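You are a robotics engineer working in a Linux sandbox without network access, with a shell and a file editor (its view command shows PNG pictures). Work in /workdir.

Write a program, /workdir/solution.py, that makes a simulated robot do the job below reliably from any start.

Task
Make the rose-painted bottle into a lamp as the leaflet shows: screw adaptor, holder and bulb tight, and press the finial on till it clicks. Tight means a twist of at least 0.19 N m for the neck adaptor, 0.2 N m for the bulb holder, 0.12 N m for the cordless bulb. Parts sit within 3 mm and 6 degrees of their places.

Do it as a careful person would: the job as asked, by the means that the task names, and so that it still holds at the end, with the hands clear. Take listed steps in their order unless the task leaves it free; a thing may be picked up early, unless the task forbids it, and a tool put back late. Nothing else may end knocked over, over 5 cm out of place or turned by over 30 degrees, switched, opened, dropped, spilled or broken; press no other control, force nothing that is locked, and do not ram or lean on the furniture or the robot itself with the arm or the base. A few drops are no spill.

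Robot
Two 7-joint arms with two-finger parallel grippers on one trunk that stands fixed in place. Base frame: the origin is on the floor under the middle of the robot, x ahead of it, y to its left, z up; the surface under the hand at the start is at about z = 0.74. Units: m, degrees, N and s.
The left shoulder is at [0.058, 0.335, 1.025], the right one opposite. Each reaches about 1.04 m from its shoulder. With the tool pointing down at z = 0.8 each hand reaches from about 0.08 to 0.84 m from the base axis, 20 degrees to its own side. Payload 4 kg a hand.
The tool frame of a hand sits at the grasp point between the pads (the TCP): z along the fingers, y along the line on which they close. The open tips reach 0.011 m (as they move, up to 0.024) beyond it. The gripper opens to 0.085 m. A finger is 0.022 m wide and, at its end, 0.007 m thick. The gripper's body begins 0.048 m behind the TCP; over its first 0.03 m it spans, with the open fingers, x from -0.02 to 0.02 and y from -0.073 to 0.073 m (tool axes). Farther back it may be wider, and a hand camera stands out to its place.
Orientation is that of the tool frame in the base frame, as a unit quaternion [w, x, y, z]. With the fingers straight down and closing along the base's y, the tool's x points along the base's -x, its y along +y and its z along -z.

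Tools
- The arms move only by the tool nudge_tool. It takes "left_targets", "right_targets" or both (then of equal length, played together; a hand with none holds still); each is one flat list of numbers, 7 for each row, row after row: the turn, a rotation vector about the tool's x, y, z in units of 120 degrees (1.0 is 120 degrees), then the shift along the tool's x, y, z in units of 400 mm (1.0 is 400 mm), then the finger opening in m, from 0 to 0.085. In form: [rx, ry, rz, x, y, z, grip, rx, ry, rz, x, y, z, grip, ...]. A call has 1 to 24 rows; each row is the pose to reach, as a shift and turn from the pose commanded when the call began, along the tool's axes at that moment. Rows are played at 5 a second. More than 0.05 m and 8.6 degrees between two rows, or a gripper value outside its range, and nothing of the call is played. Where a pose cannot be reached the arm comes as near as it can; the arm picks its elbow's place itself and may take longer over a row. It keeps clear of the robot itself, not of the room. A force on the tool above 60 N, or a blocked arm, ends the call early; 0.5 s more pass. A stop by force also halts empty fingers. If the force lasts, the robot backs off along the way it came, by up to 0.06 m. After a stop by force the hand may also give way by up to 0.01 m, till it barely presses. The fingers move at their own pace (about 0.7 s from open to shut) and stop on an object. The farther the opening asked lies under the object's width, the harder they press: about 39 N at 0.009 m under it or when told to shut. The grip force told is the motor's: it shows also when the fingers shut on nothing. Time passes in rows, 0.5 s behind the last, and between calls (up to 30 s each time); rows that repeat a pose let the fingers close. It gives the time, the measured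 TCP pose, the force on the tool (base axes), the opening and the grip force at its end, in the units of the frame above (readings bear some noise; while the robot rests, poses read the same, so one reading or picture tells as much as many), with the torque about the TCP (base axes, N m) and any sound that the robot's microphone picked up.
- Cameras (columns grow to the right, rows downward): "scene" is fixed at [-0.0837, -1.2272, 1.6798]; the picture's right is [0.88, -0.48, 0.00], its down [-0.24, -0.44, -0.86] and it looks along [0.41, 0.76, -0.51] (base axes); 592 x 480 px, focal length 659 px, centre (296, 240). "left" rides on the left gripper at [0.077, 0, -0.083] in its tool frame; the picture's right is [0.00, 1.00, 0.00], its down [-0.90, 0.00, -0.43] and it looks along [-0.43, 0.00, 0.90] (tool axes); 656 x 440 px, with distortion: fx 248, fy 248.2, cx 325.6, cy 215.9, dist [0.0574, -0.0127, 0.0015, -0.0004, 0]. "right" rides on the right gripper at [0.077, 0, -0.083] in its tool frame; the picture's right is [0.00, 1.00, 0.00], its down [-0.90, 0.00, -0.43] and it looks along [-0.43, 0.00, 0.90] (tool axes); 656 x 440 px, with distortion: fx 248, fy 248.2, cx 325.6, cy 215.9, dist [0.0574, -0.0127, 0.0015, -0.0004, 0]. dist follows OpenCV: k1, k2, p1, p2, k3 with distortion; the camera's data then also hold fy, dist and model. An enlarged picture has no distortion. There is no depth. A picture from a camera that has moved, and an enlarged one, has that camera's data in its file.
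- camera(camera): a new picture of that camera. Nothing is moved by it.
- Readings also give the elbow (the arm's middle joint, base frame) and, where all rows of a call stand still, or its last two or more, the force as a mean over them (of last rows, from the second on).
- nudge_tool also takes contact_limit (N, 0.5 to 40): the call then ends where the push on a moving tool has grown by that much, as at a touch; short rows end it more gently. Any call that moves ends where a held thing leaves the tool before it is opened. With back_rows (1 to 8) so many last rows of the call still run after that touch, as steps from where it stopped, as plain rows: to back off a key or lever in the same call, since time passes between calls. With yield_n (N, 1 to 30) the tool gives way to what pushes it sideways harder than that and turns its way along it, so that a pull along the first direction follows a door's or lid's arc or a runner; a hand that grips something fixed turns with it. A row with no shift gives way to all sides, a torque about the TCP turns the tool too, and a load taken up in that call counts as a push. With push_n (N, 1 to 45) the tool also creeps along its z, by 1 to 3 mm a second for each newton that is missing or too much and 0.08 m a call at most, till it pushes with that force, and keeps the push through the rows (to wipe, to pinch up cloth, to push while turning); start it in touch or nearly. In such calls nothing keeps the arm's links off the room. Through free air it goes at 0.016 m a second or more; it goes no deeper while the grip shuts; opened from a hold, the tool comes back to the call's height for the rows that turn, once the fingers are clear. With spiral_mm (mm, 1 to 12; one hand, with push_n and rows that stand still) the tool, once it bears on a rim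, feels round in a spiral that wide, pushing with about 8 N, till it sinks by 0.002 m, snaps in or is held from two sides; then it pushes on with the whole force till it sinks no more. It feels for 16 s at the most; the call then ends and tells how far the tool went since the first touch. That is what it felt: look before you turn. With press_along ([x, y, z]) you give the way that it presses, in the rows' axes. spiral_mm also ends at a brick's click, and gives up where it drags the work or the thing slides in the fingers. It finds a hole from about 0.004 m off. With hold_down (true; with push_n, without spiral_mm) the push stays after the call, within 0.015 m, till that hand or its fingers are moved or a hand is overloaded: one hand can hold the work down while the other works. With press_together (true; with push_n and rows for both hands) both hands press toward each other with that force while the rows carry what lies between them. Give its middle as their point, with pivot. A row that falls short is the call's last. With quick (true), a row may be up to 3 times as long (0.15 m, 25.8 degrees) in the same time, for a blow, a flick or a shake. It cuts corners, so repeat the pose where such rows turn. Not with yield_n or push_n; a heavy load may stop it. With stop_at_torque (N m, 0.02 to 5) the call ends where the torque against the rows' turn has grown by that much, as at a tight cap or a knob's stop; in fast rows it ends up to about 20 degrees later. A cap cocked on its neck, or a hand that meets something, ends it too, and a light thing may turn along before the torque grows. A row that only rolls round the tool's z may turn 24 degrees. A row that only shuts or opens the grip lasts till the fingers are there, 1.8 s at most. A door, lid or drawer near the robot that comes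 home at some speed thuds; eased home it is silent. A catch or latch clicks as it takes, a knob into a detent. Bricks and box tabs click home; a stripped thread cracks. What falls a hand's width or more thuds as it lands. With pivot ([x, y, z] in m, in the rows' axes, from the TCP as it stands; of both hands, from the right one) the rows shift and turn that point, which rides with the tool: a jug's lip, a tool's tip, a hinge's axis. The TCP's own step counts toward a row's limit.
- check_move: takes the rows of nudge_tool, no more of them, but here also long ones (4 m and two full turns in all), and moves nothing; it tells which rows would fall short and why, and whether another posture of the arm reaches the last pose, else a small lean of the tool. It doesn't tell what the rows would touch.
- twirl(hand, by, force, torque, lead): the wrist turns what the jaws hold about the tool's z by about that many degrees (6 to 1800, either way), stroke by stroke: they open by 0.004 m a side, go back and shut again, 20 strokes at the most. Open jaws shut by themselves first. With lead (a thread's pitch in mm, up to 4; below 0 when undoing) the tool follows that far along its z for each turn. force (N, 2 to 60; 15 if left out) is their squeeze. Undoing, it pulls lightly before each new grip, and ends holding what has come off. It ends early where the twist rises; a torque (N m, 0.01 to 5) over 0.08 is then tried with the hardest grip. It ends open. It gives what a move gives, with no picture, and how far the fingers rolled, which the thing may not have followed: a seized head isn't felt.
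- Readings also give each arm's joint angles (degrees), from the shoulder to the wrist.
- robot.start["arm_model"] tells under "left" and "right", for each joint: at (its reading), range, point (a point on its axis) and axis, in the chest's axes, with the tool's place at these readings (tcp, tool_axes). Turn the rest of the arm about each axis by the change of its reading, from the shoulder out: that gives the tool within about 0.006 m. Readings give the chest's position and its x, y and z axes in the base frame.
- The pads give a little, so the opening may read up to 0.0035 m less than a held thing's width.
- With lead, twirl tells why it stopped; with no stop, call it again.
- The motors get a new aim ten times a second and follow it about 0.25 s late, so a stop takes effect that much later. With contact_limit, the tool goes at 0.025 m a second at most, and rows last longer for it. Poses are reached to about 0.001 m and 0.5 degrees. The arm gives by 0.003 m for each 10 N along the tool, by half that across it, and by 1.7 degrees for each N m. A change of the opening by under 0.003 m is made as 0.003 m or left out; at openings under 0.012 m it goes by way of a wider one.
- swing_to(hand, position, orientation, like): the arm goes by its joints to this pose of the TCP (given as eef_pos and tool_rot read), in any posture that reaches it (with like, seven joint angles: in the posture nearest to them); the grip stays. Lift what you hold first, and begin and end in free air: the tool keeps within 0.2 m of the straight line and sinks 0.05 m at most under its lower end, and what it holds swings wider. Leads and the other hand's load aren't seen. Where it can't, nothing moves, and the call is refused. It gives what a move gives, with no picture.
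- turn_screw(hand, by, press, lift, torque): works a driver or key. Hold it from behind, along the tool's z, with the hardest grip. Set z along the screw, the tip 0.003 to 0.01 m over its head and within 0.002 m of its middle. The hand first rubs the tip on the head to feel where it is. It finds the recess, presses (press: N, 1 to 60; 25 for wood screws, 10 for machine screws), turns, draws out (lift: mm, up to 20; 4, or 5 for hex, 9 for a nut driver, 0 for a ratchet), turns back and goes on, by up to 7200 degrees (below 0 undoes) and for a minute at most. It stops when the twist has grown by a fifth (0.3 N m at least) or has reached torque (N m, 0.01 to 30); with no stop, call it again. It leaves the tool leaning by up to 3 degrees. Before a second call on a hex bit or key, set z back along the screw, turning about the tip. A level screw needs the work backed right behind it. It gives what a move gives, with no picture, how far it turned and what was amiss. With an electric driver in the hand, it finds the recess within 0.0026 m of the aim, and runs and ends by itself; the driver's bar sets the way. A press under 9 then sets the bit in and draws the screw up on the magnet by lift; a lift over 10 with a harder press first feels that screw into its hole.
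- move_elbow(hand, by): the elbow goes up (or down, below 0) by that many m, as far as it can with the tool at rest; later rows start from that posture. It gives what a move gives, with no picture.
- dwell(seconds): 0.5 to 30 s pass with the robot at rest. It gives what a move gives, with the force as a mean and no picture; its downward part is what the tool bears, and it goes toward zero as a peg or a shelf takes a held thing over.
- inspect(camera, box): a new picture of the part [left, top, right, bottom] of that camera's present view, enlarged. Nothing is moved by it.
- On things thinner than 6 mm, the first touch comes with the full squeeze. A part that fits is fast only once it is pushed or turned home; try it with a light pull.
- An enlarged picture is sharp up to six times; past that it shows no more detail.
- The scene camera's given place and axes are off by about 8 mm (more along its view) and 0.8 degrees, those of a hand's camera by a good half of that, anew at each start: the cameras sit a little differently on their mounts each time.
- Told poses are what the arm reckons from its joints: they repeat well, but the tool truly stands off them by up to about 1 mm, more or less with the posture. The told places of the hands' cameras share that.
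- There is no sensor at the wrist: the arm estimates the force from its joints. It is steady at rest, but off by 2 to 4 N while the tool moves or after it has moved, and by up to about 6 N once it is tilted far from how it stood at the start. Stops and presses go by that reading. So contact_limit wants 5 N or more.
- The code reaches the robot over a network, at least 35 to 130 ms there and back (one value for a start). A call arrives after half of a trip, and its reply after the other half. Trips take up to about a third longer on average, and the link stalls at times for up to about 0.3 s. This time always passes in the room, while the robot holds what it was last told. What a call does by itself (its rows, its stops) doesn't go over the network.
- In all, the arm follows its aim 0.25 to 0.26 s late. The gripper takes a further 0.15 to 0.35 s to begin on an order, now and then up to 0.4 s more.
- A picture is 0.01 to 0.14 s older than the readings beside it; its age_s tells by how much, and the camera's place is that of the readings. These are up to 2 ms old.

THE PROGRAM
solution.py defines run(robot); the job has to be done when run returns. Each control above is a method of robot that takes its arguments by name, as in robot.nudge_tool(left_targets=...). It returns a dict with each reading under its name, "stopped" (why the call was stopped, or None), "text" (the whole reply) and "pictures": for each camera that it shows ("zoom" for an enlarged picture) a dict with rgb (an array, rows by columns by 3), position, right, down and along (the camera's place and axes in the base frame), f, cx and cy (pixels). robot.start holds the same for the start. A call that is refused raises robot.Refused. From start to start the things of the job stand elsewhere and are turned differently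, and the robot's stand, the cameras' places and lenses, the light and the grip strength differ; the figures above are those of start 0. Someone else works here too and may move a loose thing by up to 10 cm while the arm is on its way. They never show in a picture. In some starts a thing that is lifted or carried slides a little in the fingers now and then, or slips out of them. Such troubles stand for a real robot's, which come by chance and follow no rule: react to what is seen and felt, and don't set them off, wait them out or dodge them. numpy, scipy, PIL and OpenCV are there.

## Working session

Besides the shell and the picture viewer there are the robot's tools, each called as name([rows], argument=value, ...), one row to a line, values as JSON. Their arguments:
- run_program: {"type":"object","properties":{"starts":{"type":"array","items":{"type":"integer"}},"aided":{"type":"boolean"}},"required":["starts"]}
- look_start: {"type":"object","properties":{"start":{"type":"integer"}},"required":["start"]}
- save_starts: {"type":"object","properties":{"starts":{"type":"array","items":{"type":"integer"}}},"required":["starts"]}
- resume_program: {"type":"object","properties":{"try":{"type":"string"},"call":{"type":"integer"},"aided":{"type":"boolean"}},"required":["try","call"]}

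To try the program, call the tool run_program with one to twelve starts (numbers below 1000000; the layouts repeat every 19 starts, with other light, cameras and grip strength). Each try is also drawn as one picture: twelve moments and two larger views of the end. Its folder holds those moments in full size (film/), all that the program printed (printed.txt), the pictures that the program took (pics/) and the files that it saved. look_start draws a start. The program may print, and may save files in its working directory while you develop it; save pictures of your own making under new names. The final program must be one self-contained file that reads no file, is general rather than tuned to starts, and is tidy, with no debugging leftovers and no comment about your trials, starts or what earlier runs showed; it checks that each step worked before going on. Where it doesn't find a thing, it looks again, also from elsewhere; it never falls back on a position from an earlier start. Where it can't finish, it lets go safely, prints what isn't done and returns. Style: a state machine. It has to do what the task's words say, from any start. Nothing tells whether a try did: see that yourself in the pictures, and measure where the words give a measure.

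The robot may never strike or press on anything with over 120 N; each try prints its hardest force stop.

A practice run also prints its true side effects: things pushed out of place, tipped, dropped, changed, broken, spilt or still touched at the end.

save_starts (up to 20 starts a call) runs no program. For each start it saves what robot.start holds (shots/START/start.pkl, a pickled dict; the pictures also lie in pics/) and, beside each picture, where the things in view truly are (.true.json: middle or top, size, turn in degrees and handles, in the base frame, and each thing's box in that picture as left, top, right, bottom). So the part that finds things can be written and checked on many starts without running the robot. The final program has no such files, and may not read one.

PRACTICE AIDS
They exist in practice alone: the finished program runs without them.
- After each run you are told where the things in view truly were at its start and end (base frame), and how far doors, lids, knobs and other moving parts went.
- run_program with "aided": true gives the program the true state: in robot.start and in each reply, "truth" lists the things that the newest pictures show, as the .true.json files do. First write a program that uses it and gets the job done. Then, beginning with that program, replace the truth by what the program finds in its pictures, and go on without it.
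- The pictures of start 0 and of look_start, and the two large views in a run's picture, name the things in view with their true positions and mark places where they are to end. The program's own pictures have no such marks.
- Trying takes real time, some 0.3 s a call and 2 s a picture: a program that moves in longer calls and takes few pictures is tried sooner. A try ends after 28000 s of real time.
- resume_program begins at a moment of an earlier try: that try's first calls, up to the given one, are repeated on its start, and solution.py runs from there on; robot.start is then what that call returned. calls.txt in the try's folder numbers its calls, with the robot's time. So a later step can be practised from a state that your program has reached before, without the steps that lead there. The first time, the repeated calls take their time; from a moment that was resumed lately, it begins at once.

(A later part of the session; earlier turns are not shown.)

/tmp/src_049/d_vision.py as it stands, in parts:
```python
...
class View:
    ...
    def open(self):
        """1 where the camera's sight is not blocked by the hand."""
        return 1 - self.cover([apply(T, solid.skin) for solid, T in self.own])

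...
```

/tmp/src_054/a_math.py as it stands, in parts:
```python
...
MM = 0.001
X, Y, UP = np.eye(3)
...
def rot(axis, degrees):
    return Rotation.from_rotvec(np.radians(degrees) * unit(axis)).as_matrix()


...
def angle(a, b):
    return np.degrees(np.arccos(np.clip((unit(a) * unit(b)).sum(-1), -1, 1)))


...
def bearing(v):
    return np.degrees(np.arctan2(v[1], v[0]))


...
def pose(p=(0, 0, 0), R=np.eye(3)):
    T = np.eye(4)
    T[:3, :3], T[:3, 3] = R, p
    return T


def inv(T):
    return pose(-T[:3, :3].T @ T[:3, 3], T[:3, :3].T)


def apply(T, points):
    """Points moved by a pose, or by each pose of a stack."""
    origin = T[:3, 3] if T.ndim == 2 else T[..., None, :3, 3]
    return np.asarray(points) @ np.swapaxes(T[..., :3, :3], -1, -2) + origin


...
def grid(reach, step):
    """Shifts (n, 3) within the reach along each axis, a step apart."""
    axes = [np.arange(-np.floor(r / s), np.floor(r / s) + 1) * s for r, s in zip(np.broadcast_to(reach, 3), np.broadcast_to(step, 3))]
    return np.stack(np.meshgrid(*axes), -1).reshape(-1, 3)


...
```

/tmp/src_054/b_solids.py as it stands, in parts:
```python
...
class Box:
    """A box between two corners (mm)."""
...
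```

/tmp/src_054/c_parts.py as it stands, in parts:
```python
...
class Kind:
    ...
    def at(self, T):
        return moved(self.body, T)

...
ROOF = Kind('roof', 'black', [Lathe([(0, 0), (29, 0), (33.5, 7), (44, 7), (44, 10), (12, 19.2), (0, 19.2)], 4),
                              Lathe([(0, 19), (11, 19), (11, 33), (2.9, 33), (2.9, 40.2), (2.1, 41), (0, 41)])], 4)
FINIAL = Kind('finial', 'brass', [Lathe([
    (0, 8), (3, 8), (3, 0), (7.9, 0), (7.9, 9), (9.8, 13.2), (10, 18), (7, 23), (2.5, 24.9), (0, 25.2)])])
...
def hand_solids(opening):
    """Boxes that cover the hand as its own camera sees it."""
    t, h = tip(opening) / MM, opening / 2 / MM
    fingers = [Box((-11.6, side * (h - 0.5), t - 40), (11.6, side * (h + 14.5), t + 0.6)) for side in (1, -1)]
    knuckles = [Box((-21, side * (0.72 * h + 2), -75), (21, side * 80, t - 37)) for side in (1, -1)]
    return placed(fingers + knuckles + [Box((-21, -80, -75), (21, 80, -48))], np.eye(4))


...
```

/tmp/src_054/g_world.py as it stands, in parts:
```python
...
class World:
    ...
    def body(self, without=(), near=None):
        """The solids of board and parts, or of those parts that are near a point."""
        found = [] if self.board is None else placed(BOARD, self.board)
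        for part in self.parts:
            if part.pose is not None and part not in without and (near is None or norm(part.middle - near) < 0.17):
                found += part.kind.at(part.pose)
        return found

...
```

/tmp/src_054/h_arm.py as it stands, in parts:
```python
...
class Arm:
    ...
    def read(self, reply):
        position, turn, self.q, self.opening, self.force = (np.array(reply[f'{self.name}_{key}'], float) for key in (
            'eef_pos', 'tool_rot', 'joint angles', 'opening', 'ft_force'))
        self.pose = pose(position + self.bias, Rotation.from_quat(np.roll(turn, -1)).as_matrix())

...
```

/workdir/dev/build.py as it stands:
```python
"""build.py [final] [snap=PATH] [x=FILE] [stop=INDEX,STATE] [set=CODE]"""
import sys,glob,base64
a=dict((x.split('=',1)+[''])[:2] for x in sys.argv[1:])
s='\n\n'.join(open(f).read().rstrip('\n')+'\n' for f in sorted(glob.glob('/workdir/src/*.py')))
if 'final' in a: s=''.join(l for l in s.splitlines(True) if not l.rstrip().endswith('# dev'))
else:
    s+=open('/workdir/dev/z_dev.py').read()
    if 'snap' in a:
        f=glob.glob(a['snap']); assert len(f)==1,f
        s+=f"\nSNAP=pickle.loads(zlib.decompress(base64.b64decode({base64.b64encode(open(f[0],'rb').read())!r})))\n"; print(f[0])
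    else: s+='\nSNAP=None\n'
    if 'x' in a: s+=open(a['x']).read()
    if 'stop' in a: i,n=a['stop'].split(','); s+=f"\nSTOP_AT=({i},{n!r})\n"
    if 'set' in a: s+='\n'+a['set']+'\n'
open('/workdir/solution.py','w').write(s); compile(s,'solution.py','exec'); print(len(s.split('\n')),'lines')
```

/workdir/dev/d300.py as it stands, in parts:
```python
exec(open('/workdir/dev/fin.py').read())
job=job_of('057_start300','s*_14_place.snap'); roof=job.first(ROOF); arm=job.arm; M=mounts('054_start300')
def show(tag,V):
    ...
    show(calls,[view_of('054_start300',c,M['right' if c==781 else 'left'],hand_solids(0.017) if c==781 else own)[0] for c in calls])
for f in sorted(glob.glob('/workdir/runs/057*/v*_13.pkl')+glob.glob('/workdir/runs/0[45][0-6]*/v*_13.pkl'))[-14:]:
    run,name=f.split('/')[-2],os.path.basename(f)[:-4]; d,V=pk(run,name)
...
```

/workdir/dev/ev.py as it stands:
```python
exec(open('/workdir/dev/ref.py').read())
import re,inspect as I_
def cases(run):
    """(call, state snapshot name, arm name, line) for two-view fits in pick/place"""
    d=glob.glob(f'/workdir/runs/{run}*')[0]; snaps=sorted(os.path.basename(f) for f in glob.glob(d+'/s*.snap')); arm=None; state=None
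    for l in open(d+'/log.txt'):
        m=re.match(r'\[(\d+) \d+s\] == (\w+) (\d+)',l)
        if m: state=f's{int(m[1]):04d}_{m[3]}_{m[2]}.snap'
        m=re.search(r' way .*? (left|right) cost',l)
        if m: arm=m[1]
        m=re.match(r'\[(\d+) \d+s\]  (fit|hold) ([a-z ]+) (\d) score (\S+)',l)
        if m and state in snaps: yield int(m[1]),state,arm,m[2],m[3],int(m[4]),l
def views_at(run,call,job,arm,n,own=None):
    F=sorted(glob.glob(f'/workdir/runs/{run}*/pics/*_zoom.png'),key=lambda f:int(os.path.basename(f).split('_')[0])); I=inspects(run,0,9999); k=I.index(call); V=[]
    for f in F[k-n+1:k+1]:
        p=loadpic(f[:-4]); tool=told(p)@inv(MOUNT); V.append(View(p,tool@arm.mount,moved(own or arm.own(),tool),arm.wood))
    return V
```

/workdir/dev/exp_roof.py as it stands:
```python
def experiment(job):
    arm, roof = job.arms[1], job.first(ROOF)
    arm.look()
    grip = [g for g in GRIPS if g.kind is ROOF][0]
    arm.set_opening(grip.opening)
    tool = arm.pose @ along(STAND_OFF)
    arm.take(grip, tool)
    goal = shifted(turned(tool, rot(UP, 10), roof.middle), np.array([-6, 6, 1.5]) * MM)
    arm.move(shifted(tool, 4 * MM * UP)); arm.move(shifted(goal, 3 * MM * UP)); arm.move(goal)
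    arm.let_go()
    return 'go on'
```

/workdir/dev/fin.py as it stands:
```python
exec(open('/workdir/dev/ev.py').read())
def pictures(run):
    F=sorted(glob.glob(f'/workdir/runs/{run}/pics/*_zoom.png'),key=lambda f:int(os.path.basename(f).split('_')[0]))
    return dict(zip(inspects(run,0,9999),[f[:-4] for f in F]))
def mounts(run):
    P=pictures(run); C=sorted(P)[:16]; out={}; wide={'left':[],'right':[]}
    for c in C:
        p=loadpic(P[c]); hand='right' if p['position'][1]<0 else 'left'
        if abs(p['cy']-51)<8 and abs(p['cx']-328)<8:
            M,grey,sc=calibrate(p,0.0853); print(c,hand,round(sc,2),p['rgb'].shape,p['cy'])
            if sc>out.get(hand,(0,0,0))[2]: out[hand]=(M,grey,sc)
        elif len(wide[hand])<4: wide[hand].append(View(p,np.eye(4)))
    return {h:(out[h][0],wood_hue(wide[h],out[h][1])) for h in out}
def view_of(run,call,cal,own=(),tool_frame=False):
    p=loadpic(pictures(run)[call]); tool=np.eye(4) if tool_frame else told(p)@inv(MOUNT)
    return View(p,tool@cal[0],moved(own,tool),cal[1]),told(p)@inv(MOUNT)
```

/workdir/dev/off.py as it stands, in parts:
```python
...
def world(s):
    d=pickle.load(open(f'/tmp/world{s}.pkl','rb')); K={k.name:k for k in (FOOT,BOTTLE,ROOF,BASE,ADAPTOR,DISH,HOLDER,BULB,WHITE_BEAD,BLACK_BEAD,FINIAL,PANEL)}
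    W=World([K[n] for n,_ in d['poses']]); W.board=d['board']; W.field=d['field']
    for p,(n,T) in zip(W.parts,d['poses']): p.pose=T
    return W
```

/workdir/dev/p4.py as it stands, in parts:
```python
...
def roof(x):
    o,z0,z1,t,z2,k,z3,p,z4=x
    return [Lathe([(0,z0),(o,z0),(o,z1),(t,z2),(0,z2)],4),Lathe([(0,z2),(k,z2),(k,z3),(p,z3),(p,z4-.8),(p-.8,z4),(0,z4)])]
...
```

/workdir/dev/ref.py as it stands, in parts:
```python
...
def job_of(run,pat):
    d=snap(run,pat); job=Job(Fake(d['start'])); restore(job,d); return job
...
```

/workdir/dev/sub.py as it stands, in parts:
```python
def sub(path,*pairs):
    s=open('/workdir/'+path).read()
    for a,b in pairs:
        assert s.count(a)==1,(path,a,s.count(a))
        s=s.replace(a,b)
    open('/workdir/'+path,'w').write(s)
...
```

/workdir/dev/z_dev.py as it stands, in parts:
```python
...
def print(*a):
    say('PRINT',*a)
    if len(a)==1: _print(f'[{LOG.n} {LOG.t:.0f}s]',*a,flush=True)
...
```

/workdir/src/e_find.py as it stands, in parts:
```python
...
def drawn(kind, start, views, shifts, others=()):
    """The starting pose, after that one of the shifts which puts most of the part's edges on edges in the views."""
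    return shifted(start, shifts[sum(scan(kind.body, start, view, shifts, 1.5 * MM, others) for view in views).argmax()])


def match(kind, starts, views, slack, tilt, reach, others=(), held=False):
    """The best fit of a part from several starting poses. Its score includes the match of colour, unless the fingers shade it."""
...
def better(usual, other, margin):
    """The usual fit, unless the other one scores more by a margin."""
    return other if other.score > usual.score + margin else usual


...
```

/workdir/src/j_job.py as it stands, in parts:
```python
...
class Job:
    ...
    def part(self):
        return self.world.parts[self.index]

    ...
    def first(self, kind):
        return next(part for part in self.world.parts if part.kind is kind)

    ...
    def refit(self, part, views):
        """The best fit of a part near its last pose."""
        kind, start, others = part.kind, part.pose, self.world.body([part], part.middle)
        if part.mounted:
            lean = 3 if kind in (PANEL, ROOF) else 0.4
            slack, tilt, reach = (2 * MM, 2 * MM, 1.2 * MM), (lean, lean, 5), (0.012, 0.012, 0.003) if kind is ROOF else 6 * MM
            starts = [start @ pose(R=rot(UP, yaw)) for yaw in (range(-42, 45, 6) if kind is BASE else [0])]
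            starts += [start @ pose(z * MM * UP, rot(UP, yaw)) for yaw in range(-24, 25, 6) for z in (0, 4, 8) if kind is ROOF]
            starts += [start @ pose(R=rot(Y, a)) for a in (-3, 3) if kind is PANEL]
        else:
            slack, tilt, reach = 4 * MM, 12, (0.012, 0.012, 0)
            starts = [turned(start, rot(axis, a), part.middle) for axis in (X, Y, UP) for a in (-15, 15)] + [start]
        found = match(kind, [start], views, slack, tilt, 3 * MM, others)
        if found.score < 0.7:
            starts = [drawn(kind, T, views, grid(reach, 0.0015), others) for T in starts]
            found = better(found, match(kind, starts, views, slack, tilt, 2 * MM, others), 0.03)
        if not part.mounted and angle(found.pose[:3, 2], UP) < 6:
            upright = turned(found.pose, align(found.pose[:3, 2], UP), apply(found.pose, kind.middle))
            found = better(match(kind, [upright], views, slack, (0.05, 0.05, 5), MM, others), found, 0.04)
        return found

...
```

```bash
cd /workdir && python dev/build.py && cat > dev/d301.py <<'E'
exec(open('/workdir/dev/fin.py').read())
job=job_of('057_start300','s*_14_place.snap'); roof=job.first(ROOF); arm=job.arm; M=mounts('054_start300')
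own=hand_solids(0.0196)+FINIAL.at(arm.hold)
cases=[]
import copy
for calls in ((773,777),(804,807),(781,)):
    cases.append((str(calls),[view_of('054_start300',c,M['right' if c==781 else 'left'],hand_solids(0.017) if c==781 else own)[0] for c in calls],roof.pose.copy(),job.world.body([roof],roof.middle)))
for f in sorted(glob.glob('/workdir/runs/057*/v*_13.pkl')):
    run,name=f.split('/')[-2],os.path.basename(f)[:-4]; d,V=pk(run,name)
    if 'own' not in d: continue
    for v,o in zip(V,d['own']): v.own=[(Box(lo/MM,hi/MM),T) for n,lo,hi,T in o if n=='Box']
    for p,(T,m) in zip(job.world.parts,d['poses']): p.pose,p.mounted=T,m
    job.world.board=d['board']; roof.mounted=True
    cases.append((name,V,roof.pose.copy(),job.world.body([roof],roof.middle)))
def rep(tag,f,start,t): print('   ',tag,round(f.score,2),((apply(f.pose,ROOF.middle)-apply(start,ROOF.middle))*1e3).round(1),'tilt',angle(f.pose[:3,2],UP).round(1),'yaw',bearing((f.pose@inv(start))[:3,0]).round(1),'cpu',round(time.time()-t,1),flush=True)
for tag,V,start,others in cases:
    print(tag,len(V))
    slack,tilt=(2*MM,2*MM,1.2*MM),(3,3,5)
    t=time.time(); S=[start@pose(d+4*MM*UP,rot(UP,yaw)) for d in grid((0.006,0.006,0.004),(0.006,0.006,0.004)) for yaw in (-9,0,9)]
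    rep('grid',match(ROOF,S,V,slack,tilt,4*MM,others),start,t)
    t=time.time(); rep('grid loose',match(ROOF,S,V,4*MM,(3,3,8),4*MM,others),start,t)
    t=time.time(); S=[start@pose(z*MM*UP,rot(UP,yaw)) for z in (0,4,8) for yaw in range(-24,25,6)]
    rep('undrawn loose',match(ROOF,S,V,6*MM,(3,3,8),8*MM,others),start,t)
    t=time.time(); S2=[drawn(ROOF,T,V,grid((0.012,0.012,0.003),0.0015),others) for T in S]
    rep('drawn loose',match(ROOF,S2,V,6*MM,(3,3,8),4*MM,others),start,t)
E
python dev/d301.py
```

```text
2213 lines
6 right 0.93 (444, 656, 3) 51.0
21 left 0.93 (444, 656, 3) 51.0
(773, 777) 2
    grid 0.74 [-5.1  6.9  5. ] tilt 5.9 yaw 10.0 cpu 4.4
    grid loose 0.74 [-5.1  6.9  5.1] tilt 6.0 yaw 10.0 cpu 4.5
    undrawn loose 0.74 [-5.1  6.9  5. ] tilt 5.9 yaw 10.0 cpu 1.5
    drawn loose 0.74 [-5.1  6.9  5.1] tilt 6.0 yaw 10.0 cpu 1.9
(804, 807) 2
    grid 0.76 [-5.1  6.8  4.8] tilt 5.9 yaw 10.0 cpu 4.4
    grid loose 0.76 [-5.1  6.8  4.7] tilt 5.9 yaw 10.0 cpu 4.5
    undrawn loose 0.76 [-5.1  6.8  4.7] tilt 5.9 yaw 10.0 cpu 1.5
    drawn loose 0.76 [-5.1  6.8  4.7] tilt 5.9 yaw 10.0 cpu 2.1
(781,) 1
    grid 0.71 [-6.8  6.5  4.1] tilt 5.7 yaw 10.0 cpu 2.4
    grid loose 0.71 [-6.7  6.4  4.2] tilt 5.6 yaw 10.0 cpu 2.2
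    undrawn loose 0.72 [-6.7  6.3  4.3] tilt 5.6 yaw 10.0 cpu 0.8
    drawn loose 0.56 [-7.3  6.8  2.7] tilt 3.0 yaw 11.0 cpu 1.1
v0878_13 2
    grid 0.38 [-6.1  4.2  7.8] tilt 6.8 yaw 5.1 cpu 6.0
    grid loose 0.51 [-6.4  3.6  7.4] tilt 7.8 yaw 6.3 cpu 5.9
    undrawn loose 0.22 [ 6.6  6.6 13.8] tilt 2.3 yaw 10.7 cpu 2.1
    drawn loose 0.5 [-6.5  3.5  7.3] tilt 7.9 yaw 6.3 cpu 2.7
v0883_13 1
    grid 0.89 [-7.6  4.9  7.8] tilt 7.7 yaw 6.2 cpu 2.4
    grid loose 0.89 [-7.7  4.7  8. ] tilt 7.8 yaw 6.2 cpu 2.5
    undrawn loose 0.89 [-7.7  4.8  8. ] tilt 7.7 yaw 6.2 cpu 0.8
    drawn loose 0.89 [-7.7  4.8  8. ] tilt 7.8 yaw 6.2 cpu 1.1
v0907_13 2
    grid 0.87 [-7.2  3.8  8.4] tilt 7.9 yaw 6.3 cpu 4.2
    grid loose 0.87 [-7.2  3.7  8.4] tilt 7.8 yaw 6.3 cpu 4.2
    undrawn loose 0.87 [-7.2  3.7  8.4] tilt 7.9 yaw 6.3 cpu 1.4
    drawn loose 0.87 [-7.2  3.7  8.4] tilt 7.9 yaw 6.3 cpu 1.9
```

```bash
cd /workdir && python - <<'E'
exec(open('dev/sub.py').read())
sub('src/j_job.py',
("""(lean, lean, 5), (0.012, 0.012, 0.003) if kind is ROOF else 6 * MM
""","""(lean, lean, 5), 6 * MM
"""),
("""            starts += [start @ pose(z * MM * UP, rot(UP, yaw)) for yaw in range(-24, 25, 6) for z in (0, 4, 8) if kind is ROOF]
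""",""),
("""        if not part.mounted and angle(found.pose[:3, 2], UP) < 6:
""","""        if found.score < 0.6 and part.mounted and kind is ROOF:
            askew = [start @ pose(z * MM * UP, rot(UP, yaw)) for z in (0, 4, 8) for yaw in range(-24, 25, 6)]
            starts = [drawn(kind, T, views, grid((0.012, 0.012, 0.003), 0.0015), others) for T in askew]
            found = better(found, match(kind, starts, views, 6 * MM, (3, 3, 8), 4 * MM, others), 0.12)
        if not part.mounted and angle(found.pose[:3, 2], UP) < 6:
"""))
E
python dev/build.py && python dev/d300.py
```

```text
2216 lines
6 right 0.93 (444, 656, 3) 51.0
21 left 0.93 (444, 656, 3) 51.0
(773, 777) 2 0.74 [-5.1  6.9  5.1] tilt 6.0 yaw 10.0 perched True cpu 2.1
(804, 807) 2 0.76 [-5.1  6.8  4.7] tilt 5.9 yaw 10.0 perched True cpu 2.2
(781,) 1 0.56 [-7.3  6.8  2.7] tilt 3.0 yaw 11.0 perched True cpu 1.1
   was [-0.4 -0.3  0.2] 044_start34v0766_13 2 0.37 [-0.6 -0.3  0.3] tilt 1.8 yaw -0.8 perched False cpu 2.9
   was [ 0.7 -0.6  0.4] 051_start210v0714_13 2 0.49 [ 0.7 -0.6  0.4] tilt 0.3 yaw -0.5 perched False cpu 2.8
   was [-1.1  0.8 -0.1] 053_start213v0670_13 2 0.0 [-0.   0.1  0. ] tilt 0.6 yaw 0.8 perched False cpu 1.8
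   was [-5.8  4.5  6.1] 057_start300v0878_13 2 0.5 [-6.5  3.5  7.3] tilt 7.9 yaw 6.3 perched True cpu 2.8
   was [-6.4  6.3  6. ] 057_start300v0883_13 1 0.89 [-7.7  4.8  8. ] tilt 7.8 yaw 6.2 perched True cpu 1.1
   was [-0.7  6.1  1.9] 057_start300v0907_13 2 0.87 [-7.2  3.7  8.4] tilt 7.9 yaw 6.3 perched True cpu 2.0
```

```bash
cd /workdir && ls /tmp/s0754_14_pick.snap && python dev/build.py snap=/tmp/s0754_14_pick.snap x=dev/exp_roof.py
```

```text
/tmp/s0754_14_pick.snap
/tmp/s0754_14_pick.snap
2227 lines
```

resume_program(try="054_start300", call=754)

```text
start 300: the program ran to its end; ended at 1815 s after 357 calls; force stops 0; side effects: none; picture: runs/058_start300/film.png
truly, at the start (base frame, m): lamp foot middle [0.267, 0.068, 0.763], turned -61.0 degrees; lamp bottle middle [0.508, 0.192, 0.824], turned 137.0 degrees; brass dish middle [0.251, -0.097, 0.753], turned 28.0 degrees; wooden bead middle [0.277, 0.425, 0.755], turned 6.0 degrees; wooden bead middle [0.294, -0.254, 0.755], turned -31.0 degrees; wooden bead middle [0.229, 0.371, 0.752], turned -71.0 degrees; shade base middle [0.394, 0.256, 0.758], turned 26.0 degrees; shade panel middle [0.331, -0.215, 0.796], turned -90.0 degrees; shade panel middle [0.367, -0.215, 0.796], turned -90.0 degrees; shade panel middle [0.403, -0.215, 0.796], turned -90.0 degrees; shade panel middle [0.439, -0.215, 0.796], turned -90.0 degrees; shade roof middle [0.361, 0.404, 0.769], turned 10.0 degrees; neck adaptor middle [0.508, -0.022, 0.762], turned 59.0 degrees; bulb holder middle [0.508, 0.038, 0.766], turned 83.0 degrees; cordless bulb middle [0.44, -0.023, 0.762], turned -22.0 degrees; finial middle [0.402, 0.163, 0.759], turned -180.0 degrees
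truly, at the end (base frame, m): lamp foot middle [0.267, 0.069, 0.763], turned -61.0 degrees; lamp bottle middle [0.267, 0.069, 0.836], turned 73.0 degrees; brass dish middle [0.267, 0.069, 0.92], turned 87.0 degrees; wooden bead middle [0.267, 0.07, 0.931], turned 18.0 degrees; shade base middle [0.268, 0.069, 0.972], turned -2.0 degrees; shade panel middle [0.305, 0.068, 1.011], turned -92.0 degrees; shade panel middle [0.269, 0.107, 1.011], turned 178.0 degrees; shade panel middle [0.232, 0.071, 1.011], turned -92.0 degrees; shade panel middle [0.266, 0.033, 1.011], turned -2.0 degrees; shade roof middle [0.268, 0.069, 1.069], turned 88.0 degrees; neck adaptor middle [0.267, 0.069, 0.938], turned 66.0 degrees; bulb holder middle [0.267, 0.069, 0.984], turned -46.0 degrees; cordless bulb middle [0.267, 0.069, 1.014], turned 16.0 degrees; finial middle [0.268, 0.069, 1.094], turned -54.0 degrees; tea towel middle [0.316, -0.431, 0.759], its own corners [[0.317, -0.382, 0.741], [0.395, -0.527, 0.742], [0.359, -0.51, 0.772], [0.211, -0.324, 0.741]], 24% lying open; pink t-shirt middle [0.589, -0.431, 0.772], its own corners (two of the hem, then the upper outer ends) [[0.501, -0.439, 0.742], [0.574, -0.426, 0.741], [0.634, -0.529, 0.741], [0.53, -0.355, 0.741]], the middle of its top edge [0.676, -0.454, 0.742], 21% lying open
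[878 1334s] step 15: the roof is not where it was
[970 1486s] step 14: it does not enter
[983 1506s] step 14: it slid in the hand
[1033 1571s] step 14: it does not enter
[1196 1815s] END index 14 real 626 wait 571 pics 49
```

```bash
cd /workdir && cat dev/build.py && python dev/build.py final && python -m py_compile solution.py && awk 'length>140' solution.py | wc -l; (python -m pyflakes solution.py 2>&1 || true) | head; grep -n -i "# dev\|print(\|open(\|pickle\|truth\|start 0\|trial" solution.py; cp solution.py /tmp/final_059.py; rm -rf /tmp/src_059; cp -r src /tmp/src_059; sed -n 1,30p solution.py
```

```text
"""build.py [final] [snap=PATH] [x=FILE] [stop=INDEX,STATE] [set=CODE]"""
import sys,glob,base64
a=dict((x.split('=',1)+[''])[:2] for x in sys.argv[1:])
s='\n\n'.join(open(f).read().rstrip('\n')+'\n' for f in sorted(glob.glob('/workdir/src/*.py')))
if 'final' in a: s=''.join(l for l in s.splitlines(True) if not l.rstrip().endswith('# dev'))
else:
    s+=open('/workdir/dev/z_dev.py').read()
    if 'snap' in a:
        f=glob.glob(a['snap']); assert len(f)==1,f
        s+=f"\nSNAP=pickle.loads(zlib.decompress(base64.b64decode({base64.b64encode(open(f[0],'rb').read())!r})))\n"; print(f[0])
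    else: s+='\nSNAP=None\n'
    if 'x' in a: s+=open(a['x']).read()
    if 'stop' in a: i,n=a['stop'].split(','); s+=f"\nSTOP_AT=({i},{n!r})\n"
    if 'set' in a: s+='\n'+a['set']+'\n'
open('/workdir/solution.py','w').write(s); compile(s,'solution.py','exec'); print(len(s.split('\n')),'lines')
2062 lines
0
python3.13: No module named pyflakes
641:def footprint(kind, tilt, yaw):
729:    answers = np.array([cv2.filter2D(shown, -1, footprint(kind, tilt, yaw), borderType=cv2.BORDER_CONSTANT) for yaw in yaws])
1515:                print(f'step {self.index + 1}: {trouble}')
1823:        print('Not done:', ', '.join(step.kind.name for step in STEPS[self.index:]))
"""Builds the bottle lamp of the leaflet with two arms.

A state machine runs the leaflet's steps in order. Every part is found by fitting its model to the
edges in pictures from the hand cameras; every step is checked, and done again where it failed.
Poses are 4 x 4 matrices in the base frame; lengths are in metres, outlines of parts in millimetres.
"""
import collections
import contextlib
import functools
import itertools

import cv2
import numpy as np
from scipy import ndimage
from scipy.sparse.csgraph import dijkstra
from scipy.spatial.distance import cdist
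from scipy.spatial.transform import Rotation

MM = 0.001
X, Y, UP = np.eye(3)
DOWN = np.diag([-1.0, 1.0, -1.0])


# ---------------------------------------------------------------- geometry

def norm(v):
    return np.linalg.norm(v, axis=-1)


def unit(v):
```

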